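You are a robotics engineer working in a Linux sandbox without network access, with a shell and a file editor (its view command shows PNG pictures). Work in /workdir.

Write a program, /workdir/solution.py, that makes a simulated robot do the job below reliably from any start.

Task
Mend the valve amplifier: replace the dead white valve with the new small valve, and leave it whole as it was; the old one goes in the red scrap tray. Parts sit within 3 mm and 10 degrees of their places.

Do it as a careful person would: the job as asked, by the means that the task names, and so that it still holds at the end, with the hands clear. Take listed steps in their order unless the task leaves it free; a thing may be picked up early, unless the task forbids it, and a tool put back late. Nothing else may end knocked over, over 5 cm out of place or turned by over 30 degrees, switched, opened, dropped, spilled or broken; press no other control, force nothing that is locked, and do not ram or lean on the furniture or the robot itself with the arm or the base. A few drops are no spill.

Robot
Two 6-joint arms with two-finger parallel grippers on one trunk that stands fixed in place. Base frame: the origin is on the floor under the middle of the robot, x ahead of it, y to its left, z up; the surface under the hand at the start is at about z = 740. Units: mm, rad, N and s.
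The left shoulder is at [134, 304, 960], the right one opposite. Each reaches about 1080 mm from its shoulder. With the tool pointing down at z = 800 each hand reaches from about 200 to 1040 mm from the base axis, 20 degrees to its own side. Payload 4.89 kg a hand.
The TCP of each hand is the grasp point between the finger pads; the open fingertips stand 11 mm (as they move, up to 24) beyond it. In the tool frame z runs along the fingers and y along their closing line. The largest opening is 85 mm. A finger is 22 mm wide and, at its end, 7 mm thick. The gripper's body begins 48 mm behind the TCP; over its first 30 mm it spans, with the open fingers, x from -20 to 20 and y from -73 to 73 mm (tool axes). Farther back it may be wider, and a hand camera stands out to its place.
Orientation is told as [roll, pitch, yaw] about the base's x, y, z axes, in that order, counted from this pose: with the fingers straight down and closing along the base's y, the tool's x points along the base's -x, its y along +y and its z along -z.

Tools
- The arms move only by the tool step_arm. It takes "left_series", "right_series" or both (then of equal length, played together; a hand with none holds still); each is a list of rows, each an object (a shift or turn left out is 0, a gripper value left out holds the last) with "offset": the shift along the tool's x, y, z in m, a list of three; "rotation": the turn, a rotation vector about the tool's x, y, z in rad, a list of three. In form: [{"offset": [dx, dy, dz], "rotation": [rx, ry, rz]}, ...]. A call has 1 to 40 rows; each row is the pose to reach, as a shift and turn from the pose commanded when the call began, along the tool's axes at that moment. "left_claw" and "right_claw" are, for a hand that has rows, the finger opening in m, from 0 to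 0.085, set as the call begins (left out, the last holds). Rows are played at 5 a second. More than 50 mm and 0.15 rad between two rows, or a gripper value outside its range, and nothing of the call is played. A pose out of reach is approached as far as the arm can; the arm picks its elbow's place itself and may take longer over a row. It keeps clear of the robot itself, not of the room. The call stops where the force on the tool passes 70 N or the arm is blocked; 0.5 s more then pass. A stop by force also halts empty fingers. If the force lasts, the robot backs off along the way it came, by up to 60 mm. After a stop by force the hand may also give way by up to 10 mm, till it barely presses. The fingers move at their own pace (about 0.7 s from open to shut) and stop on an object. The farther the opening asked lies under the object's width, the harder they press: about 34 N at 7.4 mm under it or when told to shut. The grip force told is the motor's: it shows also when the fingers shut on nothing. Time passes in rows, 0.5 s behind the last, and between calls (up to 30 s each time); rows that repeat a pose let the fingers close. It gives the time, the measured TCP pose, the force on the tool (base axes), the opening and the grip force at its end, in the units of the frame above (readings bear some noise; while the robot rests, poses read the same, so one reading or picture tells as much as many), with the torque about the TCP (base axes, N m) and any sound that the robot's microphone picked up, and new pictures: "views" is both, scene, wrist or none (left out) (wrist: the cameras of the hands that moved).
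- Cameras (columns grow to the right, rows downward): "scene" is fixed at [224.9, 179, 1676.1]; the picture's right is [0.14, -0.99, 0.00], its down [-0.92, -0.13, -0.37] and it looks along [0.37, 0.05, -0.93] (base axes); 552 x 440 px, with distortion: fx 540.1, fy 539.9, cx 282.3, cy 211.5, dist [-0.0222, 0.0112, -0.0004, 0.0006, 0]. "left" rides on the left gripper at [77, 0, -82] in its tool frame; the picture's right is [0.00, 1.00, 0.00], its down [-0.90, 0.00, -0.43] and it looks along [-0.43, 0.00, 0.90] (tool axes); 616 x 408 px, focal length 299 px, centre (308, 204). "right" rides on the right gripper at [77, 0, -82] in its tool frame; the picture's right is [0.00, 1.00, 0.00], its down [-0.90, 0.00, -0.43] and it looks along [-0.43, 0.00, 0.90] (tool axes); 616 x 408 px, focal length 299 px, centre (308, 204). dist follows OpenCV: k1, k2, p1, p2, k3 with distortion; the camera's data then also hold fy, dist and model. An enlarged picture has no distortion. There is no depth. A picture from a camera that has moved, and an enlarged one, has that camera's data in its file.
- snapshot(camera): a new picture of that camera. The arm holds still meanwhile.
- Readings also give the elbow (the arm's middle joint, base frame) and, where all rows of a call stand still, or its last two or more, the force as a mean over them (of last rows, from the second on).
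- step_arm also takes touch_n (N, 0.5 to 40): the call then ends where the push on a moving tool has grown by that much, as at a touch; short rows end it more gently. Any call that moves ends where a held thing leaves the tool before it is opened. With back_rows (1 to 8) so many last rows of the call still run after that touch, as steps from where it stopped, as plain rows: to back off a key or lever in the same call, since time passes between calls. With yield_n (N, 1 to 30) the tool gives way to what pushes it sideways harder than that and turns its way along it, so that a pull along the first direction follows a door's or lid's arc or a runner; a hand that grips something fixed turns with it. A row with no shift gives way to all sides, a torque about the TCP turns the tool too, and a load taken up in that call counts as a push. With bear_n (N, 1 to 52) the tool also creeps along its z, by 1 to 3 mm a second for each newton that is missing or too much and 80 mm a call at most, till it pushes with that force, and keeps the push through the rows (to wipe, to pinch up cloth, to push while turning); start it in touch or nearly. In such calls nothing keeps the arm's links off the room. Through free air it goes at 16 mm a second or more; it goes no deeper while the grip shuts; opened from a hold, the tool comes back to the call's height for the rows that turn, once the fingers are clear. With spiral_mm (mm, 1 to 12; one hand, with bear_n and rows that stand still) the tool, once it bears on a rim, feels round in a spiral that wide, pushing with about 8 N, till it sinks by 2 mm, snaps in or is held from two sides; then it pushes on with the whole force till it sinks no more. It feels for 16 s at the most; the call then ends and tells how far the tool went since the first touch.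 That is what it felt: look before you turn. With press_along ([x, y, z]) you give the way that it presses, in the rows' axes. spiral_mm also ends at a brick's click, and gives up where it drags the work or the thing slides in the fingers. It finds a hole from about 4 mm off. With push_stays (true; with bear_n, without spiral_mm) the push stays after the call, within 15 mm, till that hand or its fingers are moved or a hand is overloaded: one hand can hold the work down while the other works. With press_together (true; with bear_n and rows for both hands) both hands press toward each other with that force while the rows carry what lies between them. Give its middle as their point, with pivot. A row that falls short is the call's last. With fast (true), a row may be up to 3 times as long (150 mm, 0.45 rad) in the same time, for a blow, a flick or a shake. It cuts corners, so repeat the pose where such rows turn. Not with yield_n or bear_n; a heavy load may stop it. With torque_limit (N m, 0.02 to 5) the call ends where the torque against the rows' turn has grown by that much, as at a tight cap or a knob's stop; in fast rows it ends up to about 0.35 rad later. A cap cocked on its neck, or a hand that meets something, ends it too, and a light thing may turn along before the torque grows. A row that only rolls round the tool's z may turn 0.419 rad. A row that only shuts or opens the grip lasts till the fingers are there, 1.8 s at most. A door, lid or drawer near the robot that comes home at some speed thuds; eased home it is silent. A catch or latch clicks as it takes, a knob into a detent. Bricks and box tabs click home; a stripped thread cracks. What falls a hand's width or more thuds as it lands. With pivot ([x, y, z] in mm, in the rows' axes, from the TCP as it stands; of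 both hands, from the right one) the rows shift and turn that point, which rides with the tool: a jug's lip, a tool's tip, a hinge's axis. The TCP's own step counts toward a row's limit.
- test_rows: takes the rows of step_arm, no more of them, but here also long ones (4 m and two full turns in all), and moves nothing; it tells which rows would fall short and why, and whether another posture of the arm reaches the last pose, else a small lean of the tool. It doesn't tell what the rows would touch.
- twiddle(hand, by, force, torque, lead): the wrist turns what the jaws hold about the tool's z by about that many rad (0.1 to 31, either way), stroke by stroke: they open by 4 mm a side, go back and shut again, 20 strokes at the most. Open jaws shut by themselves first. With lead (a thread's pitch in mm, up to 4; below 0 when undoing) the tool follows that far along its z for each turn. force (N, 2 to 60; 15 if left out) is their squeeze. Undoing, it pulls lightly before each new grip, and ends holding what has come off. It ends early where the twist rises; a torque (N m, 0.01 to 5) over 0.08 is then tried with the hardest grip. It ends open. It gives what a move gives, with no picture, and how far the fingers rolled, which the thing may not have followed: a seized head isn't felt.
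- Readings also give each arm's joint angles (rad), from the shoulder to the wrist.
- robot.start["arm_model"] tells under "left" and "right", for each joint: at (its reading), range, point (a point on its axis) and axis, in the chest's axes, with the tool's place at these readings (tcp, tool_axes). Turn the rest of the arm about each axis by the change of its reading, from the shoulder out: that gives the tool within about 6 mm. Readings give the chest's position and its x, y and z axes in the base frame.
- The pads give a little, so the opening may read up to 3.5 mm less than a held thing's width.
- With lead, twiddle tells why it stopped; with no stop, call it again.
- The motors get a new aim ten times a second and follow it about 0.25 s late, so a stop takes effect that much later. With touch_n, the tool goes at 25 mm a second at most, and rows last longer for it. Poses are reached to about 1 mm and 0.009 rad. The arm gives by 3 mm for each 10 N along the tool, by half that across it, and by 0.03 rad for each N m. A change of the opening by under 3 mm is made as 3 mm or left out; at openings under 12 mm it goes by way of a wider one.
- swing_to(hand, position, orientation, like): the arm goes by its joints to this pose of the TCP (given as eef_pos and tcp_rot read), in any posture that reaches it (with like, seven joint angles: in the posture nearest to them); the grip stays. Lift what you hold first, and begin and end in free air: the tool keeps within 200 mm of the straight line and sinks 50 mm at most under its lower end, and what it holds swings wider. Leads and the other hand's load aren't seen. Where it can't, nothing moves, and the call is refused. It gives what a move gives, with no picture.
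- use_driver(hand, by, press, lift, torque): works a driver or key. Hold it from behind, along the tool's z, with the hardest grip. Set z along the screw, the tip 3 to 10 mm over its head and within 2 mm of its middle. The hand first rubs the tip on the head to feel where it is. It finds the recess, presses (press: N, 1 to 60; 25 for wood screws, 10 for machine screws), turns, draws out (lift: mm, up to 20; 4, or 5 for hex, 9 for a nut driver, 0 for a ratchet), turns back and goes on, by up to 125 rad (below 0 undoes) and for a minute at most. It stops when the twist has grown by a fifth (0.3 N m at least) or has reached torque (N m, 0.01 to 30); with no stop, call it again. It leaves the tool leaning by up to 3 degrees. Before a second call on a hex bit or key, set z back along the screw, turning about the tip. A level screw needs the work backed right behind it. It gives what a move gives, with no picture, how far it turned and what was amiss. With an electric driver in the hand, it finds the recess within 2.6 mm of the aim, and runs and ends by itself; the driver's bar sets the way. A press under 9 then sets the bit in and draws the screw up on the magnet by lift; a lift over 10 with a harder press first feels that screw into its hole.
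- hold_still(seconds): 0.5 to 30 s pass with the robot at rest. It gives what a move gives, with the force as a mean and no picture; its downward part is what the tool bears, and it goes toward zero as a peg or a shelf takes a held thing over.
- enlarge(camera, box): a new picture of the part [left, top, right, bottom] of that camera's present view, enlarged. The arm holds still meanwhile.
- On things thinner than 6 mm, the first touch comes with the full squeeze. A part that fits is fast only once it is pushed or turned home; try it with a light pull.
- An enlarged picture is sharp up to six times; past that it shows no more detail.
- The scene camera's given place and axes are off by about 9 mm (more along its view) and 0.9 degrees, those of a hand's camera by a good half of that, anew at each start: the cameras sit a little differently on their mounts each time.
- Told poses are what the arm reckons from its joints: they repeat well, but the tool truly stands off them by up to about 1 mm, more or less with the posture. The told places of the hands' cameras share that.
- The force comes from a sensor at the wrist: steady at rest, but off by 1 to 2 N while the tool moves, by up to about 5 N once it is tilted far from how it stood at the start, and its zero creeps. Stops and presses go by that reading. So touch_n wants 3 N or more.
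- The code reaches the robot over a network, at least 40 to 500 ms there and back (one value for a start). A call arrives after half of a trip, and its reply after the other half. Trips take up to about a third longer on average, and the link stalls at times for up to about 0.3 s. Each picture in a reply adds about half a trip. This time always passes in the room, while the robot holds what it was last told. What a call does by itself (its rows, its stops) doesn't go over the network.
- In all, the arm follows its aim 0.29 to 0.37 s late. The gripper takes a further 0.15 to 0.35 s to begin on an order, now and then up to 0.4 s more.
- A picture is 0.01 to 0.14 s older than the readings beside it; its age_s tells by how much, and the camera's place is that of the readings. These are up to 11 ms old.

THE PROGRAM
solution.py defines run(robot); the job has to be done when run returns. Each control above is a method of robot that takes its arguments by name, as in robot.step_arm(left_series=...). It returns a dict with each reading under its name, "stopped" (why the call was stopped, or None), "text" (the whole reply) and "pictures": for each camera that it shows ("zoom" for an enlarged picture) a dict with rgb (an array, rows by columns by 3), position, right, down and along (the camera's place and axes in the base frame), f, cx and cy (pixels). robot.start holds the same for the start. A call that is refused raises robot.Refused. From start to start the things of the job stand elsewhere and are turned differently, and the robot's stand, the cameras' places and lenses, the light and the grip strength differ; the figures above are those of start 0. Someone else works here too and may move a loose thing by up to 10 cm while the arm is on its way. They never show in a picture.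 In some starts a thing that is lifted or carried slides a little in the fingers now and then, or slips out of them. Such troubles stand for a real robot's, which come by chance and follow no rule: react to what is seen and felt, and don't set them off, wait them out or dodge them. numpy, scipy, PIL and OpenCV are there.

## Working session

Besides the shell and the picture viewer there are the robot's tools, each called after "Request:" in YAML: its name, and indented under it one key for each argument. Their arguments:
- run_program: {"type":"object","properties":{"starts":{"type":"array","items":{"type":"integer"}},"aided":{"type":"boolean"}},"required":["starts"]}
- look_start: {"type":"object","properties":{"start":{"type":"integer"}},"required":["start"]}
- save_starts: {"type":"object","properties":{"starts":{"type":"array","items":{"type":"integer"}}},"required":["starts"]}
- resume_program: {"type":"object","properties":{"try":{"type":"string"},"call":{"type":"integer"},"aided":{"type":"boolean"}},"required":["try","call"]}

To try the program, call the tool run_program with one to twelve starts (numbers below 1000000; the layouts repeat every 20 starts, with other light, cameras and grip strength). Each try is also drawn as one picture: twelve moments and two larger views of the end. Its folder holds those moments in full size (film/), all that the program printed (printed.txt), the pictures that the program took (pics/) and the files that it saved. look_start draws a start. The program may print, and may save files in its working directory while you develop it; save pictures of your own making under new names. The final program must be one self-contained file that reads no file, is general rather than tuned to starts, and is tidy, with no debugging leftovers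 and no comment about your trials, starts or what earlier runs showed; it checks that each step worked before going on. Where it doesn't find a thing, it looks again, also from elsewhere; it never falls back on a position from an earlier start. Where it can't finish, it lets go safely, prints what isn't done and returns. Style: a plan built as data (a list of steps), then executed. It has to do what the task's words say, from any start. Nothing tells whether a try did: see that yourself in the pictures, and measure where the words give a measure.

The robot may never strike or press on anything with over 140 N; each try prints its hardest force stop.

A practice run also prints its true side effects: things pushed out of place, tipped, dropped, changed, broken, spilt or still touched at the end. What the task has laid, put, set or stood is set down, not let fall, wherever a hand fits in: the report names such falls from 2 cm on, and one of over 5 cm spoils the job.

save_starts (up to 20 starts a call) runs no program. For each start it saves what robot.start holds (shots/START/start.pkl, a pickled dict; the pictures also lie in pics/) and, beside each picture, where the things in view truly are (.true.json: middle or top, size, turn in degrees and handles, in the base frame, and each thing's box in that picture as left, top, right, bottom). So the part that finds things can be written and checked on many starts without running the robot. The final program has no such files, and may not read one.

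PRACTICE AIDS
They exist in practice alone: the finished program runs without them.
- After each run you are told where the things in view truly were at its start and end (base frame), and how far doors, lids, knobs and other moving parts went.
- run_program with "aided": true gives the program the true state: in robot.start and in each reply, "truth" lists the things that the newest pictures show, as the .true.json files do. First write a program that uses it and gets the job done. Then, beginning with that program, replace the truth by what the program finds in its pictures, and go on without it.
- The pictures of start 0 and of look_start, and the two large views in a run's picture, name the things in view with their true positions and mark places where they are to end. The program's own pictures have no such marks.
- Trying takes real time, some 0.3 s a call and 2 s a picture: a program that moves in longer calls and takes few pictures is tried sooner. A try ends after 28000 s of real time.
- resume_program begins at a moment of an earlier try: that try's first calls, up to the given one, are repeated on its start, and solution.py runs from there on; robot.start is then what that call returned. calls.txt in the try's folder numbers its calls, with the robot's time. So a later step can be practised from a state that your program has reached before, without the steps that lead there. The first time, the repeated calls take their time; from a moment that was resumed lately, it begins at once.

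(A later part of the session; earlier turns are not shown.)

```bash
cd /workdir; sed -n 1,520p dev/p3_job.py
```

```text
# ------------------------------------------------------------------------------------- the job

# Where, counted from the socket, the can is best stood and a part is best laid to be taken anew.
CAN_SPOT, SPARE_SPOT = (-150, 45), (-150, 180)


@dataclass(eq=False)
class Part:
    name: str
    kind: Kind
    where: str  # "socket", "loose" (in it, not home), "standing", "lying", "tray", "hand" or "lost"
    pose: np.ndarray = None

    @property
    def gape(self):
        return 2 * self.kind.girth + 16


class Bench:
    """What is known of the bench, and the looks that keep it up to date."""

    def __init__(self, robot):
        self.arm, self.room = Arm(robot, "left"), Room()
        self.pilot = Pilot(self.arm, self.room)
        self.eyes = Eyes(self.pilot)
        self.can = Part("can", CAN, "socket")
        self.old = Part("dead valve", VALVE, "socket")
        self.new = Part("new valve", VALVE, "lost")
        self.socket = self.block = self.tray = self.held = self.grip = None
        self.grip_seen, self.overviews = False, []

    # ---- bookkeeping

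    def near(self, x, y, z=TABLE):
        """A point counted from the socket: x away from the amplifier's front, y to the left."""
        return place(self.socket, (-x, -y, z - DECK))

    def seat(self, part):
        return moved(self.socket, Z * part.kind.seat)

    def perch(self):
        """Where a valve's foot is when it stands in the block."""
        return rigid((*self.block[:2, 3], BLOCK_TOP - SPIGOT))

    def held_pose(self):
        return self.arm.pose @ inverse(self.grip)

    def held_by_top(self):
        return self.grip[2, 2] < -0.9

    def note(self, part, where, pose=None):
        part.where, part.pose = where, part.pose if pose is None else pose
        self.room.forget(part.name)
        if where not in ("hand", "lost"):
            self.room.put_part(part.name, part.kind, part.pose)
        if self.held is part and where != "hand":
            self.held, self.pilot.load = None, np.zeros((0, 4))

    def note_grip(self, part, grip):
        self.note(part, "hand")
        self.held, self.grip, self.pilot.load = part, grip, part_balls(part.kind, inverse(grip))

    def note_socket(self, pose):
        self.socket = frame((*pose[:2, 3], DECK), Z, pose[:3, 0])
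        body = moved(self.socket, -Z * DECK) @ spin(math.pi)
        for name, boxes in (("chassis", CHASSIS), ("fittings", FITTINGS), ("pedals", PEDALS)):
            self.room.put(name, body, boxes)
        self.pilot.crossings = [self.near(-170, y)[:2] for y in (0, 170)]
        for part in (self.can, self.old):
            if part.where == "socket":
                self.note(part, "socket", self.seat(part))

    def note_block(self, pose):
        self.block = pose
        self.room.put("block", pose, [((0, 0, 11), (30, 30, 11), 0)])

    def note_tray(self, pose):
        self.tray = pose
        self.room.put("tray", pose, TRAY_WALLS)

    def lose(self, part, trouble):
        """Give a part up as lost. Till it is found it may stand anywhere about its last place."""
        self.note(part, "lost", self.held_pose() if self.held is part else None)
        x, y, z = middle(part.kind, part.pose)
        self.room.put("unseen", rigid((x, y, TABLE)), [((0, 0, 0), (25, 25, min(z + 45, DECK + 95) - TABLE), 0)])
        return Trouble("the %s %s" % (part.name, trouble))

    # ---- looking

    def masked(self, view, shown=()):
        return view.without(self.room.boxes(("table", "trunk", "wall", "unseen", *shown)), 3.0)

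    def glance(self, template, pose, shown, reach=12.0):
        """Look from where the hand is at a thing that ought to be at about this pose."""
        view = self.eyes.shoot(place(pose, template.centre), template.size + reach + 10)
        return pinpoint(self.masked(view, shown), template, pose, reach)

    def confirm(self, template, pose, shown):
        """Go and look closely at a thing that ought to be at about this pose: its pose, or None."""
        with contextlib.suppress(NoRoom):
            self.eyes.visit(place(pose, template.centre), 240)
            found = self.glance(template, pose, shown, 42.0)
            return found.pose if found.score > template.least else None

    def locate(self, name, template, last, usual, shown=()):
        """Look for the block or the tray: where it was last, then round about, also from other sides."""
        self.room.forget(name)
        pose = None if last is None else self.confirm(template, last, shown)
        around = usual if last is None else last[:3, 3]
        for yaw in (0.0, 1.0, -1.0):
            with contextlib.suppress(NoRoom):
                if pose is None:
                    self.eyes.visit(around, 300 if self.held else 400, yaw)
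                    found = search([self.masked(self.eyes.shoot(around), shown)], template, around, 220)
                    pose = self.confirm(template, found.pose, shown) if found.score > template.least - 0.15 else None
        if pose is None:
            raise Trouble("the %s is not to be seen" % name)
        return pose

    def find_block(self, template=BLOCK):
        self.note_block(self.locate("block", template, self.block, self.near(20, 300)))

    def find_tray(self):
        self.note_tray(self.locate("tray", TRAY, self.tray, self.near(20, -190), [self.old.name]))

    def find(self, part):
        """Look for a part: where it was last, then all over the bench."""
        was = part.where
        self.note(part, "lost")
        where, pose = "standing", self.find_in_holder(part)
        if pose is None:
            where, pose = "lying", self.find_on_bench(part, was != "lost")
        if part is self.can and pose[2, 2] > 0.97:
            where, pose = "standing", frame(pose[:3, 3], Z, self.socket[:3, 0])
        if part is self.old and np.all(np.abs(place(inverse(self.tray), middle(VALVE, pose))) < (60, 40, 25)):
            where = "tray"
        if where == "standing" and apart(pose, self.socket) < 8:
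            where = "loose"
        self.note(part, where, pose)
        self.room.forget("unseen")

    def find_in_holder(self, part):
        """Look for a valve that was last upright in or over the socket or the block."""
        found, upright = None, part.kind is VALVE and part.pose is not None and part.pose[2, 2] > 0.5
        if upright and apart(part.pose, self.socket) < 80:
            found = self.study(part, self.seat(part), (180, 250, 110), (0.7, 0.7, 5))
        elif upright and apart(part.pose, self.block) < 80:
            block, look = self.block, lambda: self.study(part, self.perch(), (270, 190, 340), (3, 3, 0.3))
            found = look()
            if not found:
                self.find_block(FILLED_BLOCK)
                if apart(block, self.block) > 6:
                    found = look()
                else:
                    self.note_block(block)
        return found and found.pose

    def find_on_bench(self, part, undisturbed):
        """Go over the bench piece by piece, the nearest first, and examine whatever looks like the part."""
        last = self.near(0, 300) if part.pose is None else middle(part.kind, part.pose)
        pose = self.examine(part, last) if undisturbed else None
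        pieces = [self.near(x, y) for x in (-160, 10, 180) for y in (-180, 90, 360)]
        pieces = [np.r_[last[:2], TABLE]] + sorted(pieces, key=lambda piece: np.linalg.norm(piece - last))
        ruled_out = []
        for (yaw, pitch), around in itertools.product(((0.0, 0.45), (0.7, 0.1)), pieces):
            view = None
            for _ in range(2):
                if pose is not None:
                    return pose
                with contextlib.suppress(NoRoom):
                    if view is None:
                        self.eyes.visit(around, 300, yaw, pitch, (0, -0.2))
                        view = self.eyes.shoot(around, 135)
                    found = self.hunt(part, [view], around, (90, 145), ruled_out)
                    if found.score < part.kind.least + 0.07:
                        break
                    ruled_out.append(middle(part.kind, found.pose))
                    pose = self.examine(part, ruled_out[-1])
        raise Trouble("the %s is not to be seen" % part.name)

    def hunt(self, part, views, around, reach, ruled_out=()):
        inside = (self.old.name, self.new.name) if part is self.can else ()

        def gaps(points):
            fresh = np.all([np.linalg.norm((points - spot)[:, :2], axis=1) > 25 for spot in ruled_out], axis=0)
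            return fresh * self.room.gaps(points, ("block", "tray", "leaflet", "wall", "trunk", "unseen", *inside))

        return hunt(views, part.kind, around, reach, gaps)

    def examine(self, part, around):
        """Look closely from three sides for a part about this point: its pose, or None."""
        views = []
        for yaw, pitch in ((1.2, -0.15), (-1.2, -0.15), (0.0, 0.35)):
            with contextlib.suppress(NoRoom):
                self.eyes.visit(around, 240, yaw, pitch, bulk=30)
                views.append(self.eyes.shoot(around, 105))
        found = self.hunt(part, views, around, (45, 45)) if views else Find(0.0, None)
        if found.score < part.kind.least or part.kind is VALVE and self.is_other(part, views, found.pose):
            return None
        edges = align_free(views, part.kind.drum, found.pose)
        return edges.pose if edges.score > 0.45 else found.pose

    def is_other(self, valve, views, pose):
        """Whether the valve seen at this pose is not the one looked for, but the other, moved by someone."""
        other, white = self.new if valve is self.old else self.old, whiteness(views, pose)
        about = other.where in ("lying", "tray") and apart(other.pose, pose) < 180
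        return about and (white > 0.65 if other is self.old else white < 0.2)

    def portrait(self, part, pose, own=False):
        drum = part.kind.drum
        return self.eyes.shoot(place(pose, Z * (drum.low + drum.high) / 2), (drum.high - drum.low) * 0.6 + 22, own)

    def sight(self, part, pose, play=(3.0, 3.0, 0.5)):
        """From where the hand is: how well an upright part shows near this pose, its pose, the view."""
        view = self.portrait(part, pose)
        finds = [align([view], part.kind.drum, sliding(moved(pose, Z * rise)), play) for rise in (0, 2 * play[2])]
        best = max(finds, key=lambda find: find.score - 0.01 * find.pose[2, 3])
        return best.score, best.pose, view

    def study(self, valve, foot, sides, play):
        """Look at an upright valve from these bearings till its stripe shows. None if there is no valve.

        The pose found has its x axis through the stripe, or else, with no score, to the side not seen.
        """
        unseen, at = np.zeros(3), None
        self.room.put_part("unseen", VALVE, foot)
        for side in degrees(*sides):
            with contextlib.suppress(NoRoom):
                self.eyes.visit(place(foot, Z * 25), 170, wrap(side - math.pi), -0.25)
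                score, pose, view = self.sight(valve, foot, play)
                if score > 0.5:
                    found = stripe(view, pose)
                    if found.score > 0.2:
                        return found
                    unseen, at = unseen + heading(bearing((pose - view.pose)[:3, 3])), pose[:3, 3]
        return None if at is None else Find(0.0, frame(at, Z, unseen))

    def inspect(self, play=None):
        """Measure how the held part sits in the fingers: within play, or else wherever it has slid."""
        part, tool, pose = self.held, self.arm.pose, self.held_pose()
        view = self.portrait(part, pose, True)
        if play is None:
            pose, play = search_held(view, part.kind.drum, tool, pose), (1.5, 0.4, 2.0, 0.03)
        found = align_held(view, part.kind.drum, tool, pose, play)
        self.grip_seen = found.score > 0.45
        if self.grip_seen:
            self.note_grip(part, inverse(found.pose) @ tool)
        return view

    def free_spots(self, wish, radius):
        """The best few bare places on the bench before the amplifier, with their costs."""
        spots = []
        for x, y in itertools.product(range(-120, -211, -30), range(-135, 331, 45)):
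            spot = self.near(x, y)
            probes = (spot + lattice(*[np.linspace(-radius, radius, 7)] * 2, [0]))[None]
            bare = any(view.means(probes).grain[0] < 0.02 for view in self.overviews)
            if self.room.clearance(np.array([[*spot, radius]]), ("table",)) > 0:
                spots.append((math.hypot(x - wish[0], y - wish[1]) / 100 + 3 * (not bare), spot))
        return sorted(spots, key=lambda spot: spot[0])[:6]


class Handler(Bench):
    """Picks parts up, carries them and puts them down."""

    def __init__(self, robot):
        super().__init__(robot)
        self.arm.watch, self.width = self.check_held, 0.0
        self.dice, self.misses, self.shifted = np.random.default_rng(0), 0, set()
        self.mishaps = (Trouble, robot.Refused, ValueError)

    def check_held(self):
        part = self.held
        if part and self.arm.opening < self.width - 2:
            trouble = self.lose(part, "has slipped out of the fingers")
            self.arm.line(moved(self.arm.aim, Z * 50), claw=part.gape)
            raise trouble

    # ---- places, as lists of (cost, pose)

    def stands(self, part):
        """Where a part may be stood up: the can on the bare bench, a valve in the block."""
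        spots = self.free_spots(CAN_SPOT, 45) if part is self.can else [(0.0, self.perch()[:3, 3])]
        return [(cost, rigid(spot, Z * yaw)) for cost, spot in spots for yaw in circle(24)]

    def beds(self):
        """Where the dead valve may be laid in the tray, best with its top toward the robot."""
        yaws = [(abs(turn), bearing(self.tray[:3, 0]) + half + turn)
                for half in (0, math.pi) for turn in degrees(0, 12, -12, 24, -24)]
        return [(cost + 0.3 * (1 + math.cos(yaw)), lying(VALVE, *self.tray[:2, 3], yaw, TRAY_FLOOR))
                for cost, yaw in yaws]

    def rests(self, part):
        """Where a part may be laid on the bare bench."""
        return [(cost + 0.2 * abs(yaw - math.pi), lying(part.kind, *spot[:2], yaw))
                for cost, spot in self.free_spots(SPARE_SPOT, 65) for yaw in circle(12)]

    @staticmethod
    def placings(places, grip, hover, sag=0.0):
        """Options to put a part down with this grip; a lying one is rolled till the hand is on top."""
        for cost, pose in places:
            if pose[2, 2] < 0.5:
                pose, sag = pose @ spin(-bearing(-grip[:3, 2])), 0.0
                tips = place(pose @ grip, lattice((-11, 11), [0], [PAD_TIP]))[:, 2].min()
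                pose = moved(pose, Z * np.clip(TABLE + 1 - tips, 0, 15))
            goal = pose @ grip
            yield Option(cost, [moved(goal, Z * hover), moved(goal, -Z * sag), backed(goal, 55)], pose)

    @staticmethod
    def takings(pose, grips, lift):
        """Options to take a part that is at this pose."""
        for cost, grip in grips:
            yield Option(cost, [backed(pose @ grip, 55), pose @ grip, moved(pose @ grip, Z * lift)], grip)

    def sequel(self, part, places):
        """A function that tells what it costs to put the part at one of these places with a grip."""
        known = {}

        def cost(grip):
            key = (round(grip[2, 0], 1), round(grip[2, 2], 1), round(grip[2, 3] / 4))
            if key not in known:
                best = self.pilot.choose(self.placings(places, grip, 40, 7.0), part.gape - 6, (part.name,))
                known[key] = best.cost if best else math.inf
            return known[key]

        return cost

    # ---- picking up

    def approach(self, part, grips, lift, sequel=None, wider=0.0):
        """Take the open fingers to just before the part, for the best grip that catches nothing else."""
        inside = (self.old.name, self.new.name) if part is self.can and part.where != "lying" else ()
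        ignore, gape, shut = (part.name, *inside), part.gape + wider, 2 * part.kind.radius
        swept = np.vstack([hand_balls(width)[:16] for width in (shut, (shut + gape) / 2)])
        grips = [(cost + min(self.misses, 3) * self.dice.random(), grip) for cost, grip in grips
                 if self.room.clearance(carried(part.pose @ grip, swept), (*ignore, "table")) > -1]
        return self.pilot.reach(self.takings(part.pose, grips, lift), gape, ignore, sequel=sequel).note

    def grasp(self, part, grip, lift):
        """From just before the part: go in, shut the fingers and lift it."""
        goal, upright = part.pose @ grip, part.pose[2, 2] > 0.5
        width = 2 * (part.kind.girth if place(grip, Z * 12)[2] < 38 else part.kind.radius)
        self.arm.line(backed(goal, 40), rest=1)
        blocked = self.arm.line(goal, 5.0, touch_n=10)
        if not blocked:
            self.arm.fingers(2 * part.kind.radius - 10)
        if blocked or not -4 < self.arm.opening - width < 2:
            self.misses += 1
            self.arm.fingers(max(part.gape, self.arm.opening))
            self.arm.line(backed(goal, 55), 10.0)
            raise self.lose(part, "did not come between the fingers")
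        self.misses, self.width = 0, min(self.arm.opening, 2 * part.kind.radius)
        self.note_grip(part, squared(inverse(part.pose) @ self.arm.pose))
        self.inspect((2.0, 0.7, 0.4, 0.02) if upright else (0.7, 0.7, 3.0, 0.02))
        self.lift(lift)

    def lift(self, height):
        """Draw the held part straight up till it is seen to have risen this far, should it slide."""
        goal = self.held_pose()[2, 3] + height
        for _ in range(3):
            loose, top = (moved(self.arm.aim, Z * rise) for rise in (min(height, 16), height))
            self.arm.play(between(self.arm.aim, loose, 2.5, 0.1) + between(loose, top, 12, 0.1))
            self.inspect()
            height = goal - self.held_pose()[2, 3] if self.grip_seen else 20
            if height < 4:
                return

    def pick_up(self, part, places, steady):
        """Pick a lying part up so that it can be put at one of these places; lay it better at need.

        Unless it is known to be steady, see just before the grasp that it is still there.
        """
        rolls, any_lean = degrees(0, 8, -8, 16, -16), degrees(0, 12, -12, 24, -24, 36, -36, 46, -46)
        anywhere = part.kind._replace(stations=(*part.kind.stations, 25))
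        choices = [(side_grips(part.kind, LEANS, rolls), self.sequel(part, places), 0),
                   (side_grips(anywhere, any_lean, rolls), None, 0),
                   (grips_round(part.kind, any_lean) if abs(part.pose[2, 2]) > 0.7 else [], None, 0),
                   (side_grips(anywhere, any_lean, rolls[:3], degrees(15, -15, 25, -25)), None, 10),
                   (side_grips(anywhere, any_lean, rolls, degrees(0, 10, -10)), None, -9)]
        for grips, sequel, wider in choices:
            with contextlib.suppress(NoRoom):
                grip = self.approach(part, grips, 40, sequel, wider)
                break
        else:
            return self.make_room(part)
        if not steady and self.sight(part, part.pose, (2, 2, 1))[0] < 0.35:
            raise self.lose(part, "is not where it was")
        self.grasp(part, grip, 40)
        if not sequel:
            self.lay_better(places)

    def make_room(self, part):
        """Draw the tray or the block, once, a little away from a part wedged beside it; else draw the part out."""
        balls = part_balls(part.kind, part.pose)
        for name, pose, face, find in (("tray", self.tray, TRAY_FLOOR, self.find_tray),
                                       ("block", self.block, BLOCK_TOP, self.find_block)):
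            if name not in self.shifted and self.room.clearance(balls, set(self.room.groups) - {name}) < 12:
                self.shifted.add(name)
                shift = 32 * unit(min((pose[:3, 3] - balls[:, :3]) * [1, 1, 0], key=np.linalg.norm))
                tools = [moved(attitude(bearing(shift) + turn), (*pose[:2, 3], face + PAD_TIP)) for turn in circle(4)]
                self.slide([(0.0, tool, shift) for tool in tools], name)
                return find()
        return self.drag(part)

    def slide(self, strokes, name):
        """Bear with the fingertips on a thing and slide it, by the best stroke (cost, tool pose, shift)."""
        options = [Option(cost, [backed(tool, 30), tool, *(moved(tool, shift * t - Z * 3) for t in (0.5, 1))], shift)
                   for cost, tool, shift in strokes]
        best = self.pilot.reach(options, STRADDLE, [name], STRADDLE + 8)
        self.arm.line(backed(best.poses[1], -6), 1.5, touch_n=4)
        landed = np.linalg.norm((self.arm.pose - best.poses[1])[:3, 3]) < 8
        if landed:
            self.arm.line(moved(self.arm.aim, best.note), 4.0, bear_n=5, press_along=self.arm.downward)
        self.arm.line(backed(self.arm.aim, 40), 5.0)
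        return best.note * landed

    def drag(self, part):
        """Straddle a part that the open hand can't get at, bear on it and draw it out into the open."""
        kind, ignore, strokes = part.kind, (part.name, "table"), []
        cramped = min(self.room.clearance(part_balls(kind, part.pose), ignore), 0)
        for way, distance in itertools.product(circle(12) + bearing(part.pose[:3, 2]), (40, 70, 100, 130, 160)):
            shift = heading(way) * distance
            passes = [self.room.clearance(part_balls(kind, moved(part.pose, shift * t)), ignore)
                      for t in np.linspace(0.1, 1, 10)]
            end = middle(kind, part.pose) + shift
            upheld = self.room.gaps(end[None], (part.name,))[0] < kind.girth + 25 and end[0] > self.near(-190, 0)[0]
            if upheld and min(passes) > cramped - 6 and passes[-1] > cramped + 10:
                toll = distance / 100 - min(passes[-1], 40) / 10
                strokes += [(cost + toll + self.dice.random(), part.pose @ grip, shift)
                            for cost, grip in straddles(kind)]
        self.note(part, "lying", moved(part.pose, self.slide(strokes, part.name)))

    def take(self, part, places):
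        """Get a part that is lying about or lost into the hand, unless it is found to be well placed."""
        for _ in range(5):
            last = part.pose if part.where == "lost" else None
            if part.where in ("lost", "lying"):
                self.find(part)
            if part.where != "lying":
                return
            self.pick_up(part, places, last is not None and apart(last, part.pose) < 4)
        if part.where == "lying":
            raise Trouble("the %s lies awkwardly" % part.name)

    def take_by_top(self, part):
        """Get a part into the fingers from above, with the camera on the side of its x axis."""
        if part.where == "hand" and self.held_by_top():
            return
        self.stand_up(part)
        if part.kind is VALVE:
            self.find(part)
        if part.where == "lying":
            raise Trouble("the %s does not stand" % part.name)
        lift = 100 if part is self.can and part.where != "standing" else 30
        grip = self.approach(part, top_grips(part.kind), lift)
        score, pose, view = self.sight(part, part.pose)
        if part is self.can and upside_down(view, pose):
            self.turn_over(part)
            raise Trouble("the can stood upside down")
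        if score < 0.35:
            raise self.lose(part, "is not where it was")
        if part is self.can:
            self.note(part, part.where, pose)
        self.grasp(part, grip, lift)

    def take_by_side(self, part, places):
        """Take an upright part so that it can be laid at one of these places."""
        self.grasp(part, self.approach(part, grips_round(part.kind, LEANS), 25, self.sequel(part, places)), 25)

    def turn_over(self, part):
        """Lay down a part that stands on its head, so that it can be picked up the right way round."""
        self.take_by_side(part, self.rests(part))
        self.note_grip(part, rigid(Z * part.kind.length, X * math.pi) @ self.grip)
        self.lay_better(self.stands(part))

    # ---- putting down

    def carry(self, places, hover, ignore=(), sequel=None):
        """Bring the held part over the best of these places, anew if it has swung; return that place."""
        for _ in range(3):
            grip = self.grip
            pose = self.pilot.reach(self.placings(places, grip, hover), None, ignore, self.held.gape - 6, sequel).note
            self.inspect()
            if np.linalg.norm(turn_of(inverse(grip) @ self.grip)) < 0.15:
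                break
        return pose

    def lay_better(self, places):
        """Lay the held part on the bench so that it can be taken anew for one of these places."""
        part, then = self.held, self.sequel(self.held, places)

        def retaking(pose):
            grips = [(cost, grip) for cost, grip in side_grips(part.kind, LEANS) if grip[2, 0] < 0]
            best = self.pilot.choose(self.takings(frame(pose[:3, 3], pose[:3, 2], Z), grips, 40), part.gape, (), then)
            return best.cost if best else 5.0

        self.set_down(self.carry(self.rests(part), 55, (), retaking), "lying")

    def deliver(self, places, hover):
        """Carry the held part; if it is held too awkwardly for these places, lay it down to take it anew."""
        with contextlib.suppress(NoRoom):
            pose = self.carry(places, hover)
            if self.grip_seen or self.held_by_top():
                return pose
        self.lay_better(places)
        raise Trouble("the part was held awkwardly")

    def feel_down(self, goal, beyond):
        """Go down to goal and on, slowly at the end. Returns how far short of goal it touched, or None."""
        slow = moved(goal, Z * 4)
        rows = between(self.arm.aim, slow, 4.0, 0.05) + between(slow, moved(goal, -Z * beyond), 1.3, 0.05)
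        return float((self.arm.pose - goal)[2, 3]) if self.arm.play(rows, touch_n=5) else None

    def press(self, force, rows, **options):
        self.arm.play([self.arm.aim] * rows, bear_n=force, press_along=self.arm.downward, **options)

    def feel_in(self, goal, beyond, hole=True):
        """Like feel_down, but where the held part lands on a rim, feel round for the hole."""
        short = self.feel_down(goal, beyond)
```

```bash
cd /workdir; sed -n 520,900p dev/p3_job.py
```

```text
        short = self.feel_down(goal, beyond)
        if hole and short is not None and 6 < short < 20:
            self.press(6, 3, spiral_mm=4)
            short = float((self.arm.pose - goal)[2, 3])
        return short

    def set_down(self, pose, where):
        """The held part hangs over its place: lower it till it rests there, and let go."""
        part, goal = self.held, pose @ self.grip
        self.arm.line(moved(goal, Z * max(20.0, (self.arm.aim - goal)[2, 3])), rest=1)
        short = self.feel_in(goal, 12.0, part.kind is VALVE and where == "standing")
        if short is None or short > 8 and where != "lying":
            self.arm.line(moved(self.arm.aim, Z * 25), 10.0)
            raise Trouble("the %s found no footing" % part.name)
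        if short > 8:
            self.press(8, 5)  # one end is down first: this swings it level between the pads
        self.release(where, pose)

    def release(self, where, pose):
        part = self.held
        self.arm.fingers(part.gape - 6)
        self.note(part, where, pose)
        self.arm.line(backed(self.arm.aim, 55), 10.0, rest=1)

    def stand_up(self, part):
        """Get a part that is lying, lost or in the hand to stand."""
        self.take(part, self.stands(part))
        if part.where != "hand":
            return
        now = bearing(self.held_pose()[:3, 0])
        pose = self.deliver([(cost + 0.2 * abs(wrap(bearing(pose[:3, 0]) - now)), pose)
                             for cost, pose in self.stands(part)], 35)
        if part.kind is VALVE:
            self.check_place(BLOCK, self.block, "block", self.find_block)
        self.set_down(pose, "standing")
        score, pose, _ = self.sight(part, pose)
        if score < 0.35:
            raise self.lose(part, "does not stand")
        if part is self.can:
            self.note(part, "standing", pose)

    def check_place(self, template, pose, name, find):
        """With the hand over the tray or the block, see that it is still there."""
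        seen = self.glance(template, pose, [name])
        if seen.score < 0.3 or apart(seen.pose, pose) > 9:
            find()
            raise Trouble("the %s is not where it was" % name)

    def push_home(self, part):
        """The held part hangs over the socket: lower it, feel it in and press till it clicks."""
        self.arm.heard = ""
        for twist in degrees(0, 5, -5) if part.kind is VALVE else [0.0]:
            seated = self.seat(part) @ spin(twist) @ self.grip
            self.arm.line(moved(seated, Z * 20), 5.0, rest=1)
            if (self.feel_in(seated, 5.0) or 0) < 6:
                break
        else:
            self.arm.line(moved(seated, Z * 30), 4.0)
            raise Trouble("the %s does not go in" % part.name)
        self.press(30, 6)
        if not self.clicked():
            self.press(42, 6)
        self.release("socket", self.seat(part))
        if not self.clicked():
            self.note(part, "loose")
            raise Trouble("the %s has not clicked home" % part.name)

    def clicked(self):
        heard = self.arm.heard
        return max(heard.rfind("snap"), heard.rfind("click")) > heard.rfind("pop")

    def let_go(self):
        """Put whatever is in the hand on the bench, as gently as may be."""
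        ways = [(self.stands, "standing"), (self.rests, "lying")]
        for places, where in ways if self.held is self.can else reversed(ways):
            with contextlib.suppress(*self.mishaps):
                if self.held:
                    self.set_down(self.carry(places(self.held), 55), where)
        with contextlib.suppress(*self.mishaps):
            if self.held:
                self.feel_down(moved(self.arm.aim, -Z * 4), self.arm.aim[2, 3] - TABLE)
                self.release("lost", None)


class Job(Handler):
    """The steps of the repair. Each takes up from whatever state a failed try has left."""

    def __init__(self, robot):
        super().__init__(robot)
        self.spare = Arm(robot, "right")

    def survey(self):
        self.spare.line(moved(attitude(0), (420, -350, 1100)), 45, 0.14)
        self.room.put("unseen", np.eye(4), [((900, 200, TABLE), (600, 600, 265), 0)])
        for x, y in ((680, 170), (800, 170), (560, 170), (680, 0), (680, 300)):
            around = np.array([x, y, TABLE])
            self.eyes.visit(around, 470, pitch=0.25)
            self.overviews = [self.eyes.shoot(around)]
            found = search(self.overviews, standing_can(DECK), around, 280, 4)
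            if found.score > 0.55:
                break
        else:
            raise Trouble("the blue can is not to be seen")
        self.note_socket(found.pose @ spin(math.pi))
        for x, y in ((90, -90), (40, 250)):
            self.eyes.visit(self.near(x, y), 430)
            self.overviews.append(self.eyes.shoot(self.near(x, y)))
        wall = search([self.masked(self.overviews[-1])], WALL, self.near(0, 500), (0, 220), 4, 0, 0.1)
        if wall.score > 0.4:
            self.room.put("wall", wall.pose, [((0, 500, 0), (2000, 500, 2000), 0)])
        self.room.forget("unseen")

    def calibrate(self):
        views, target = [], self.near(0, 0, DECK + 60)
        for yaw, pitch, distance, aside in (
                (1.5, 0, 175, (0, 0)), (0.4, 0.1, 230, (0.65, -0.1)), (0, -0.1, 300, (0, -0.3)),
                (-0.4, 0.1, 230, (-0.65, -0.1)), (-1.5, 0, 175, (0, 0)), (0, 0, 175, (0, 0))):
            self.eyes.visit(target, distance, yaw, pitch, aside)
            views.append(self.eyes.shoot(target, 65))
        found = calibrate(views, self.seat(self.can))
        if found.score < 0.6:
            self.eyes.error[:] = 0
            raise Trouble("the views of the can do not agree")
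        self.note_socket(found.pose)

    def find_things(self):
        def views():
            return [self.masked(view, ["leaflet"]) for view in self.overviews]

        block = search(views()[2:], BLOCK, self.near(0, 300), (250, 170))
        tray = search(views()[1:2], TRAY, self.near(0, -190), (250, 150))
        if block.score > BLOCK.least:
            self.note_block(block.pose)
        if tray.score > TRAY.least:
            self.note_tray(tray.pose)
        leaflet = search(views(), LEAFLET, self.near(220, 60), (100, 200), 8, 0, 0.3)
        self.room.put("leaflet", leaflet.pose, LEAFLET_SHEET)
        if self.block is None:
            self.find_block()
        if self.tray is None:
            self.find_tray()
        self.find(self.new)

    def remove_can(self):
        can = self.can
        if can.where == "lost":
            self.find(can)
        if can.where not in ("lying", "hand") and can.pose[2, 3] > TABLE + 20:
            self.take_by_top(can)
        self.stand_up(can)

    def read_key(self):
        found = self.study(self.old, self.seat(self.old), (180, 210, 150, 300, 60), (1, 1, 1))
        if not found or not found.score:
            raise Trouble("the dead valve's stripe is not to be seen")
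        self.note_socket(frame(self.socket[:3, 3], Z, found.pose[:3, 0]))
        self.room.forget("unseen")

    def scrap_old(self):
        old = self.old
        if old.where != "hand":
            self.find_tray()
        self.take(old, self.beds())
        if old.where not in ("hand", "tray"):
            self.take_by_side(old, self.beds())
        if old.where == "hand":
            pose = self.deliver(self.beds(), 45)
            self.check_place(TRAY, self.tray, "tray", self.find_tray)
            self.set_down(pose, "tray")
        self.find(old)
        if old.where != "tray":
            raise Trouble("the dead valve is not in the tray")

    def stand_new(self):
        self.stand_up(self.new)

    def fit_new(self):
        new = self.new
        self.take_by_top(new)
        self.carry([(0.0, self.seat(new))], 30)
        hover = moved(self.seat(new), Z * 20)
        for _ in range(3):
            found = stripe(self.inspect(), self.held_pose())
            if found.score < 0.35:
                self.stand_up(new)
                raise Trouble("the new valve's stripe is not to be seen")
            self.note_grip(new, inverse(found.pose) @ self.arm.pose)
            if np.abs(place(self.held_pose(), ring(16, 0)) - place(hover, ring(16, 0)))[:, :2].max() < 0.5:
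                break
            self.carry([(0.0, self.seat(new))], 20)
        self.push_home(new)
        self.find(new)
        off = inverse(self.seat(new)) @ new.pose
        if np.linalg.norm(off[:3, 3]) > 4 or abs(bearing(off[:3, 0])) > math.radians(8):
            raise Trouble("the new valve does not sit in its place")
        self.note(new, "socket", self.seat(new))

    def fit_can(self):
        can = self.can
        self.take_by_top(can)
        if apart(self.held_pose(), self.socket) > 8 or self.held_pose()[2, 3] > DECK + 80:
            self.carry([(0.0, self.seat(can))], 105, (self.new.name,))
            self.arm.line(moved(self.seat(can) @ self.grip, Z * 96), rest=1)
            if self.arm.line(moved(self.seat(can) @ self.grip, Z * 22), 5.0, rest=2, touch_n=6):
                self.arm.line(moved(self.arm.aim, Z * (DECK + 105 - self.held_pose()[2, 3])), 10.0)
                raise Trouble("the can does not go over the valve")
        self.inspect()
        self.push_home(can)
        self.eyes.visit(self.near(0, 0, DECK + 60), 200, pitch=-0.2)
        score, pose, _ = self.sight(can, self.seat(can), (1, 1, 3))
        if score < 0.5 or np.linalg.norm((pose - self.socket)[:3, 3]) > 4:
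            raise self.lose(can, "does not sit in its place")

    def draw_back(self):
        self.pilot.reach([Option(cost, [moved(attitude(0), self.near(x, y, DECK + 250))])
                          for cost, (x, y) in enumerate(((-200, 220), (-140, 220), (-140, 120), (-100, 0)))])


Step = namedtuple("Step", "name action tries")

PLAN = [
    Step("survey the bench", Job.survey, 3),
    Step("find the socket", Job.calibrate, 3),
    Step("find the tray, the block and the new valve", Job.find_things, 3),
    Step("take the can off and stand it aside", Job.remove_can, 10),
    Step("find the way round that the socket is keyed", Job.read_key, 2),
    Step("lay the dead valve in the red tray", Job.scrap_old, 10),
    Step("see where the block is now", Job.find_block, 2),
    Step("stand the new valve in its block", Job.stand_new, 10),
    Step("push the new valve home", Job.fit_new, 10),
    Step("put the can back on", Job.fit_can, 10),
    Step("see that the dead valve is still in the tray", Job.scrap_old, 4),
    Step("draw the hand back", Job.draw_back, 2),
]


def run(robot):
    job = Job(robot)
    for number, step in enumerate(PLAN):
        for failures in range(step.tries):
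            try:
                step.action(job)
                break
            except job.mishaps as mishap:
                print("%s: %s" % (step.name, mishap))
            if failures % 3 == 2:
                job.let_go()
        else:
            job.let_go()
            print("Not done: " + "; ".join(left.name for left in PLAN[number:]))
            return
    print("The valve is replaced.")
```

```bash
cd /workdir; cat dev/p1_motion.py
```

```text
"""Replace the dead valve of a valve amplifier with the left hand.

The can comes off and is stood on the bench, the dead valve is laid in the tray, the new one is
stood in its wooden block, taken again from above with its stripe toward the hand camera and
pushed home, and the can goes back on. Lengths are in mm, poses are 4 x 4 matrices in the base
frame. A part's own frame has its origin at its foot and z along its axis.
"""
import contextlib
import copy
import itertools
import math
from collections import namedtuple
from dataclasses import dataclass

import cv2
import numpy as np
from scipy.spatial.transform import Rotation

TABLE = 740.0
DECK = TABLE + 55.0
BLOCK_TOP = TABLE + 22.0
TRAY_FLOOR = TABLE + 4.0
SPIGOT = 14.0
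PAD_TIP = 22.0
FULLY_OPEN = 85.0
STRADDLE = 18.0
LEANS = np.radians([40, 33, 47, 55, 26, 19])

# A drum is a round piece of a part whose outline shows as a step in one of a picture's maps.
# Ledges are more edges that show from above: radius, height, and 1 if lighter outside, else -1.
Drum = namedtuple("Drum", "radius lip low high is_top channel step ledges", defaults=[()])
# Radius is where the fingers hold, girth what it lies on; stations are places for a side grip.
# Seat is the height of its foot over the deck when it is home, least the likeness that tells it.
Kind = namedtuple("Kind", "length radius girth seat stations least drum")
COLLAR_AND_MICAS = ((16.5, 38.0, 1), (13.75, 37.0, -1), (12.1, 44.3, -1), (12.1, 66.6, -1))
VALVE = Kind(86.0, 14.5, 16.0, 1.0, (54, 61, 68), 0.38, Drum(16.0, 0.0, 14.5, 36.5, False, 0, 0.3, COLLAR_AND_MICAS))
CAN = Kind(92.0, 20.0, 20.5, 0.0, (55, 70, 40), 0.62, Drum(19.85, 0.6, 0.0, 91.7, True, 1, 0.35))
HOLE = Drum(11.4, 0.0, 22.0, 22.0, True, 0, 0.6)

# The amplifier about its small socket, x away from the front: centre, half sizes, rounding.
CHASSIS = [((38, 55, DECK - 28), (85, 170, 28), 0)]
FITTINGS = [
    ((-54, 30, DECK - 28), (8, 125, 11), 0),
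    ((0, 0, DECK + 7), (15, 15, 6), 2),
    ((80, 45, DECK + 30), (38, 36, 30), 0),
    ((82, 165, DECK + 36), (41, 43, 36), 0),
    ((87, -85, DECK + 25), (0, 0, 27), 18),
    ((0, 117, DECK + 45), (0, 0, 43), 19),
    ((0, 177, DECK + 45), (0, 0, 43), 19),
]
PEDALS = [((230, -560, TABLE + 45), (90, 270, 45), 0)]
LEAFLET_SHEET = [((10, 0, 148), (12, 214, 152), 0)]
TRAY_WALLS = [((0, 0, 2), (65, 45, 2), 0)] + [box for side in (-1, 1) for box in (
    ((side * 63.5, 0, 16), (1.5, 45, 16), 0), ((0, side * 43.5, 16), (65, 1.5, 16), 0))]
TRUNK = [((-20, 0, 420), (170, 520, 420), 0), ((60, 420, 900), (0, 0, 70), 80)]

X, Y, Z = np.eye(3)


class Trouble(Exception):
    """A step did not work out; it may be tried again."""


class NoRoom(Trouble):
    """None of the poses that would do is in reach and clear."""


# ---------------------------------------------------------------------------------- geometry

def unit(v):
    return v / np.linalg.norm(v, axis=-1, keepdims=True)


def rigid(position=(0, 0, 0), turn=(0, 0, 0)):
    pose = np.eye(4)
    pose[:3, :3] = cv2.Rodrigues(np.array(turn, float))[0]
    pose[:3, 3] = position
    return pose


def spin(angle):
    return rigid(turn=Z * angle)


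def frame(position, z, x):
    z = unit(np.asarray(z, float))
    x = unit(x - z * (z @ x))
    pose = rigid(position)
    pose[:3, :3] = np.column_stack([x, np.cross(z, x), z])
    return pose


def moved(pose, shift):
    return rigid(shift) @ pose


def turned(pose, pivot, turn):
    return rigid(pivot, turn) @ moved(pose, -pivot)


def place(pose, points):
    return np.asarray(points, float) @ pose[:3, :3].T + pose[:3, 3]


def apart(one, other):
    """How far two poses lie apart as seen from above."""
    return float(np.linalg.norm((one - other)[:2, 3]))


def inverse(pose):
    return np.linalg.inv(pose)


def turn_of(pose):
    return Rotation.from_matrix(pose[:3, :3]).as_rotvec()


def heading(angle):
    return np.array([math.cos(angle), math.sin(angle), 0.0])


def bearing(v):
    return math.atan2(v[1], v[0])


def wrap(angle):
    return (angle + math.pi) % math.tau - math.pi


def degrees(*angles):
    return [math.radians(a) for a in angles]


def circle(count):
    return np.arange(count) * math.tau / count


def lying(kind, x, y, yaw, floor=TABLE):
    """A part on its side with its middle over (x, y), its top toward yaw and its x axis up."""
    return frame(np.array([x, y, floor + kind.girth]) - heading(yaw) * kind.length / 2, heading(yaw), Z)


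def attitude(yaw, pitch=0.0, roll=0.0):
    """The tool's turn, counted from fingers down and camera toward the robot."""
    return spin(yaw) @ rigid(turn=Y * pitch) @ rigid(turn=X * roll) @ rigid(turn=Y * math.pi)


def middle(kind, pose):
    return place(pose, Z * kind.length / 2)


def between(start, end, stride, swing, long_way=False):
    """Poses on a straight line from start to end, with the twist about the tool's z kept apart."""
    z0, z1 = start[:3, 2], end[:3, 2]
    axis = np.cross(z0, z1)
    tilt = axis / max(np.linalg.norm(axis), 1e-9) * math.atan2(np.linalg.norm(axis), z0 @ z1)
    rest = inverse(rigid(turn=tilt) @ start) @ end
    twist = bearing(rest[:3, 0])
    if long_way:
        twist -= math.copysign(math.tau, twist)
    shift = end[:3, 3] - start[:3, 3]
    count = math.ceil(max(np.linalg.norm(shift) / stride, math.hypot(np.linalg.norm(tilt), twist) / swing, 1))
    poses = []
    for part in np.arange(1, count + 1) / count:
        pose = rigid(turn=tilt * part) @ start @ spin(twist * part)
        pose[:3, 3] = start[:3, 3] + shift * part
        poses.append(pose)
    return poses


# ------------------------------------------------------------------------------------- the arm

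class Linkage:
    """One arm's kinematics, from the model that the robot tells."""

    JOINTS = [0, 1, 3, 4, 5, 6]

    def __init__(self, start, side):
        model, chest = start["arm_model"][side], np.array(start["chest position"])
        self.home = np.array(model["at"])[self.JOINTS]
        self.low, self.high = (np.array(model["range"])[self.JOINTS] + [0.08, -0.08]).T
        self.low[2], self.low[4], self.high[4] = 0.4, 0.45, 2.5
        self.points = np.array(model["point"])[self.JOINTS] + chest
        self.axes = unit(np.array(model["axis"])[self.JOINTS])
        self.tool = frame(model["tcp"] + chest, model["tool_axes"][2], np.array(model["tool_axes"][0]))
        self.wariness = 0.0

    def forward(self, angles):
        turn, shift, points, axes = np.eye(3), np.zeros(3), [], []
        for point, axis, angle in zip(self.points, self.axes, angles - self.home):
            points.append(turn @ point + shift)
            axes.append(turn @ axis)
            turn = turn @ cv2.Rodrigues(axis * angle)[0]
            shift = points[-1] - turn @ point
        chain = rigid(shift)
        chain[:3, :3] = turn
        return chain @ self.tool, np.array(points), np.array(axes)

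    def solve(self, pose, near=None):
        """Joint angles for a pose: next to the angles given, else in the arm's usual posture."""
        angles = (self.home if near is None else near).copy()
        if near is None:
            angles[5] += bearing((inverse(self.tool) @ pose)[:3, 0]) * (self.axes[5] @ self.tool[:3, 2])
        for _ in range(25):
            reached, points, axes = self.forward(angles)
            error = np.r_[(pose - reached)[:3, 3] / 300, cv2.Rodrigues(pose[:3, :3] @ reached[:3, :3].T)[0].ravel()]
            if np.linalg.norm(error) < 2e-3:
                if near is None:
                    angles[5] = wrap(angles[5])
                return angles if np.all((self.low < angles) & (angles < self.high)) else None
            slope = np.vstack([np.cross(axes, reached[:3, 3] - points).T / 300, axes.T])
            step = np.linalg.solve(slope.T @ slope + 1e-4 * np.eye(6), slope.T @ error)
            angles += step * min(1.0, 0.5 / np.abs(step).max())
        return None

    def balls(self, angles):
        """Forearm and wrist as spheres (x, y, z, radius), with room to spare."""
        tool, (_, _, elbow, wrist, knuckle, hand), axes = self.forward(angles)
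        heel = hand + tool[:3, 2] * ((knuckle - hand) @ tool[:3, 2])
        forearm = [np.r_[elbow + (wrist - elbow) * t, 72 - 20 * t] for t in np.linspace(0, 1, 7)]
        housings = [np.r_[p, 54] for p in (wrist + 20 * unit(wrist - knuckle), (wrist + knuckle) / 2,
                                           knuckle - 10 * axes[4], (knuckle + heel) / 2, heel - 15 * tool[:3, 2], hand)]
        return np.array(forearm + housings + [np.r_[wrist + 50 * unit(wrist - elbow), 64]]) + [0, 0, 0, self.wariness]


def hand_balls(opening):
    """Fingers, gripper and camera as spheres in the tool frame; the first 16 are the pads."""
    half, drawn = opening / 2, 11 * max(0.0, (opening - 35) / 50) ** 2
    pads = [(x, s * (half + y), z - drawn, r) for s in (-1, 1) for x, y, z, r in (
        (-7, 4, 18, 4), (7, 4, 18, 4), (-5, 5, 8, 6), (5, 5, 8, 6),
        (-5, 6, -2, 7), (5, 6, -2, 7), (-5, 6, -12, 7), (5, 6, -12, 7))]
    links = [(0, s * y, z, r) for s in (-1, 1) for y, z, r in (
        (half + 18, -32 - drawn, 15), (half + 5, -38 - drawn, 19), (half / 2 + 36, -56 - drawn, 17),
        (55, -80 - drawn, 19), (18, -72, 26))]
    body = [(0, 0, -115, 46), (0, 0, -150, 46), (0, 0, -190, 48), (-43, 0, -95, 26), (-43, 0, -118, 26),
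            (82, 0, -102, 30), (55, 0, -120, 18)]
    return np.array(pads + links + body, float)


def finger_boxes(pose, opening):
    """What the fingers cover in a picture: the two pads, then the links."""
    balls = hand_balls(opening)
    pads = [(pose @ rigid((0, side * (opening / 2 + 4), balls[0, 2] - 16)), np.array([11, 4, 20]), 0)
            for side in (-1, 1)]
    return pads + ball_boxes(pose, balls[16:26])


def carried(pose, balls):
    return np.column_stack([place(pose, balls[:, :3]), balls[:, 3]])


def ball_boxes(pose, balls):
    return [(pose @ rigid(ball[:3]), np.zeros(3), ball[3]) for ball in balls]


def part_balls(kind, pose):
    return carried(pose, np.array([(0, 0, z, kind.girth) for z in np.linspace(10, kind.length - 10, 5)]))


class Arm:
    """Plays poses on one arm and keeps its latest readings."""

    def __init__(self, robot, side):
        self.robot, self.side, self.reading = robot, side, robot.start
        self.linkage = Linkage(robot.start, side)
        self.aim = self.pose
        self.heard = ""
        self.watch = None

    @property
    def pose(self):
        pose = rigid(self.reading[self.side + "_eef_pos"])
        pose[:3, :3] = Rotation.from_euler("xyz", self.reading[self.side + "_tcp_rot"]).as_matrix() * [-1, 1, -1]
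        return pose

    @property
    def angles(self):
        return np.array(self.reading[self.side + "_joint angles"])[Linkage.JOINTS]

    @property
    def opening(self):
        return self.reading[self.side + "_opening"]

    @property
    def downward(self):
        """The way down in the tool's axes."""
        return (-self.aim[2, :3]).tolist()

    def play(self, poses, claw=None, **options):
        """Go through the poses. Returns why the robot stopped early, or None."""
        for first in range(0, len(poses), 40):
            chunk, back = poses[first:first + 40], inverse(self.aim)
            rows = [{"offset": ((back @ p)[:3, 3] / 1000).tolist(), "rotation": turn_of(back @ p).tolist()}
                    for p in chunk]
            order = {self.side + "_series": rows}
            if claw is not None:
                order[self.side + "_claw"] = claw / 1000
            self.reading = self.robot.step_arm(**order, **options)
            self.heard += " " + str(self.reading.get("heard", ""))
            gap = inverse(chunk[-1]) @ self.pose
            if self.reading["stopped"] or "bear_n" in options or np.linalg.norm(gap[:3, 3]) > 4:
                self.aim = self.pose
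            else:
                self.aim = chunk[-1] @ rigid(gap[:3, 3] * 0.4, turn_of(gap) * 0.4)
            if "blocked" in (self.reading["stopped"] or ""):
                self.linkage.wariness = min(self.linkage.wariness + 8, 16)
            if self.watch:
                self.watch()
            if self.reading["stopped"]:
                return self.reading["stopped"]
        return None

    def line(self, goal, stride=25.0, swing=0.1, rest=0, **options):
        return self.play(between(self.aim, goal, stride, swing) + [goal] * rest, **options)

    def fingers(self, opening):
        self.play([self.aim] * 3, claw=opening)


# ------------------------------------------------------------------------------------ the room

class Room:
    """What is known to stand about, as named groups of rounded boxes."""

    def __init__(self):
        self.groups = {}
        self.put("table", np.eye(4), [((1000, 0, TABLE - 50), (2000, 2000, 50), 0)])
        self.put("trunk", np.eye(4), TRUNK)

    def put(self, name, pose, boxes):
        self.groups[name] = [(pose @ rigid(centre), np.array(half, float), rounding)
                             for centre, half, rounding in boxes]

    def put_part(self, name, kind, pose):
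        self.put(name, pose, [((0, 0, kind.length / 2), (0, 0, kind.length / 2 - 12), kind.girth)])

    def forget(self, name):
        self.groups.pop(name, None)

    def boxes(self, ignore=()):
        return [box for name, group in self.groups.items() if name not in ignore for box in group]

    def gaps(self, points, ignore=()):
        """How far each point is from the nearest thing."""
        poses, halves, roundings = (np.array(column) for column in zip(*self.boxes(ignore)))
        beyond = np.abs((points - poses[:, None, :3, 3]) @ poses[:, :3, :3]) - halves[:, None]
        distance = np.linalg.norm(np.maximum(beyond, 0), axis=2) + np.minimum(beyond.max(axis=2), 0)
        return (distance - roundings[:, None]).min(axis=0)

    def clearance(self, balls, ignore=()):
        return float((self.gaps(balls[:, :3], ignore) - balls[:, 3]).min())


Option = namedtuple("Option", "cost poses note", defaults=[None])


class Pilot:
    """Chooses poses and ways for the working arm that keep clear of the room."""

    def __init__(self, arm, room):
        self.arm, self.room = arm, room
        self.load = np.zeros((0, 4))
        self.crossings = []

    def clearance(self, pose, angles, opening, ignore=(), loaded=False):
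        hand = carried(pose, np.vstack([hand_balls(opening), self.load]) if loaded else hand_balls(opening))
        links = self.arm.linkage.balls(angles)
        folded = np.linalg.norm(hand[:, None, :3] - links[:8, :3], axis=2) - hand[:, 3:] - links[:8, 3]
        low = self.room.clearance(hand[:16], ignore)
        rest = self.room.clearance(np.vstack([hand[16:], links]), ignore)
        spare = self.room.clearance(np.vstack([hand, links]), (*ignore, "table"))
        return min(low, rest, folded.min()), spare

    def choose(self, options, opening, ignore=(), sequel=None, wanted=15.0):
        """The best option whose poses are all in reach and clear, or None. Sequel adds to its cost."""
        best, least = None, math.inf
        for option in sorted(options, key=lambda o: o.cost):
            if option.cost >= least:
                break
            angles, room_left = None, wanted
            for pose in option.poses:
                angles = self.arm.linkage.solve(pose, angles)
                hard, spare = (-1, 0) if angles is None else self.clearance(pose, angles, opening, ignore)
                if hard < 0:
                    break
                room_left = min(room_left, spare)
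            else:
                cost = option.cost + 2 * (1 - room_left / wanted) + 0.1 * np.abs(angles - self.arm.angles).max()
                if sequel and cost < least:
                    cost += sequel(option.note)
                if cost < least:
                    best, least = option, cost
        return best and best._replace(cost=least)

    def ways(self, start, goal):
        """Lists of corners to go by, the short and low ones first."""
        def over(pose, height, where=None):
            return moved(pose, np.r_[(pose[:2, 3] if where is None else where), height] - pose[:3, 3])

        def inward(pose, height):
            return over(pose, height, pose[:2, 3] + 70 * unit(self.arm.linkage.points[0, :2] - pose[:2, 3]))

        def effort(corners):
            points = np.array([c[:3, 3] for c in [start] + corners])
            return np.linalg.norm(np.diff(points, axis=0), axis=1).sum() + 3 * bool(len(self.load)) * points[:, 2].max()

        ways = [[goal]]
        for rise in (0, 25, 55, 90, 140, 200):
            height = max(start[2, 3], goal[2, 3]) + rise
            ways += [[up(start, height), down(goal, height), goal]
                     for up, down in itertools.product((over, inward), repeat=2)]
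            for spot in self.crossings:
                ways.append([over(start, height), over(start, height, spot), over(goal, height, spot),
                             over(goal, height), goal])
                ways += [[over(start, height), over(end, height, spot), over(goal, height), goal]
                         for end in (start, goal)]
        return sorted(ways, key=effort)

    def route(self, goal, opening, ignore=(), margin=6.0):
        start, first, last = self.arm.aim, self.arm.angles, self.arm.linkage.solve(goal)
        if last is None:
            return None
        ends = [(pose, self.clearance(pose, angles, opening, ignore, True)[0] - 1)
                for pose, angles in ((start, first), (goal, last))]
        stride, swing = (30.0, 0.12) if len(self.load) else (42.0, 0.14)

        def needed(pose):
            """The margin, but less near an end that is itself tight."""
            near = [(gap, apart(pose, end), np.linalg.norm((pose - end)[:3, 3])) for end, gap in ends]
            return min(margin, *(min(gap + 0.1 * aside, max(gap, 0.1 * way - 12, 0)) for gap, aside, way in near))

        def trace(poses, angles):
            for pose in poses:
                angles = self.arm.linkage.solve(pose, angles)
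                if angles is None or self.clearance(pose, angles, opening, ignore, True)[0] < needed(pose):
                    return None
            return angles

        for corners in self.ways(start, goal):
            poses, angles = [start], first
            for corner in corners:
                if np.allclose(corner, poses[-1], atol=1e-3):
                    continue
                turning = not np.allclose(corner[:3, :3], poses[-1][:3, :3], atol=0.02)
                for long_way in (False, True)[:1 + turning]:
                    leg = between(poses[-1], corner, stride, swing, long_way)
                    reached = trace(leg, angles)
                    if reached is not None:
                        poses, angles = poses + leg + [corner], reached
                        break
                else:
                    break
            else:
                return poses[1:] or [goal]
        return None

    def reach(self, options, claw=None, ignore=(), opening=None, sequel=None):
        """Go to the first pose of the best option that there is a way to, and return that option."""
        options = list(options)
        for _ in range(5):
            best = self.choose(options, opening or claw or self.arm.opening, ignore, sequel)
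            if best is None:
                break
            poses = self.route(best.poses[0], max(self.arm.opening, claw or 0))
            if poses is not None:
                self.follow(poses, claw)
                return best
            options = [option for option in options if option.poses is not best.poses]
        raise NoRoom("the arm has no room there")

    def follow(self, poses, claw=None):
        def miss():
            return np.linalg.norm((self.arm.pose - poses[-1])[:3, 3])

        stopped = self.arm.play(poses + poses[-1:], claw)
        if not stopped and 5 < miss() < 15:
            stopped = self.arm.line(poses[-1], 3.0, touch_n=6)
        if stopped or miss() > 5:
            self.arm.line(moved(self.arm.aim, Z * 30), 10.0)
            raise Trouble("the arm did not get there: %s" % (stopped or "it fell short"))


# --------------------------------------------------------------------------------------- grips

def grip_on(station, depth, lean, flipped=False):
    """The tool in a part's frame, coming from its +x side and leaning over its top by lean.

    The tool's axis meets the part's at station, depth beyond the TCP. The camera is on the
    side of the part's foot unless flipped.
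    """
    z = -X * math.cos(lean) - Z * math.sin(lean)
    x = X * math.sin(lean) - Z * math.cos(lean)
    return frame(Z * station - z * depth, z, -x if flipped else x)


def side_grips(kind, leans, rolls=(0.0,), skews=(0.0,)):
    """Grips on a lying part that keep the fingertips just off the ground, each with its cost.

    A grip is rolled about the part's axis and skewed about the upright; the part follows a skew.
    """
    for lean, roll, skew, station, flipped in itertools.product(leans, rolls, skews, kind.stations, (False, True)):
        corner = 11 * abs(math.sin(lean)) * math.cos(roll) + (kind.radius + 12) * abs(math.sin(roll))
        depth = PAD_TIP - (kind.girth - 3 - corner) / (math.cos(lean) * math.cos(roll))
        if depth < 19:
            cost = abs(lean - leans[0]) + 3 * abs(roll) + 4 * abs(skew) + abs(station - kind.stations[0]) / 20
            grip = spin(roll) @ grip_on(station, max(depth, 4.0), lean, flipped)
            yield cost + 0.2 * flipped, turned(grip, Z * station, X * skew)


def grips_round(kind, leans):
    """Side grips from all round a part that is about upright."""
    return [(cost + 0.2 * abs(wrap(yaw)), spin(yaw) @ grip)
            for yaw in circle(18) for cost, grip in side_grips(kind, leans)]


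def straddles(kind):
    """Poses of the nearly shut fingers with their tips astride the back of a lying part."""
    height = PAD_TIP + math.sqrt(kind.radius ** 2 - (STRADDLE / 2) ** 2)
    for lean, roll, station, flipped in itertools.product(
            degrees(0, 15, -15, 30, -30), degrees(0, 10, -10, 20, -20), (46, 26, 64), (False, True)):
        depth = (height + 11 * abs(math.sin(lean))) / math.cos(lean)
        yield abs(lean) + 2 * abs(roll) + abs(station - 46) / 50, spin(roll) @ grip_on(station, depth, lean, flipped)


def top_grips(kind):
    """Grips from above with the camera about on the side of the part's x axis; they lean only at need."""
    for turn, lean in itertools.product(degrees(*range(-45, 46, 15)), degrees(*range(-16, 17, 4))):
        yield abs(turn) + 6 * abs(lean), spin(turn) @ grip_on(kind.length - 24, 0.0, math.pi / 2 + lean)


def squared(grip):
    """The grip as it is once the pads have centred the part and lined it up between them."""
    part = inverse(grip)
    axis = unit(part[:3, 2] * [1, 0, 1])
    station = -part[:3, 3] @ part[:3, 2]
    return inverse(frame(place(part, Z * station) * [1, 0, 1] - axis * station, axis, part[:3, 0]))


def backed(pose, distance):
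    return pose @ rigid(-Z * distance)
```

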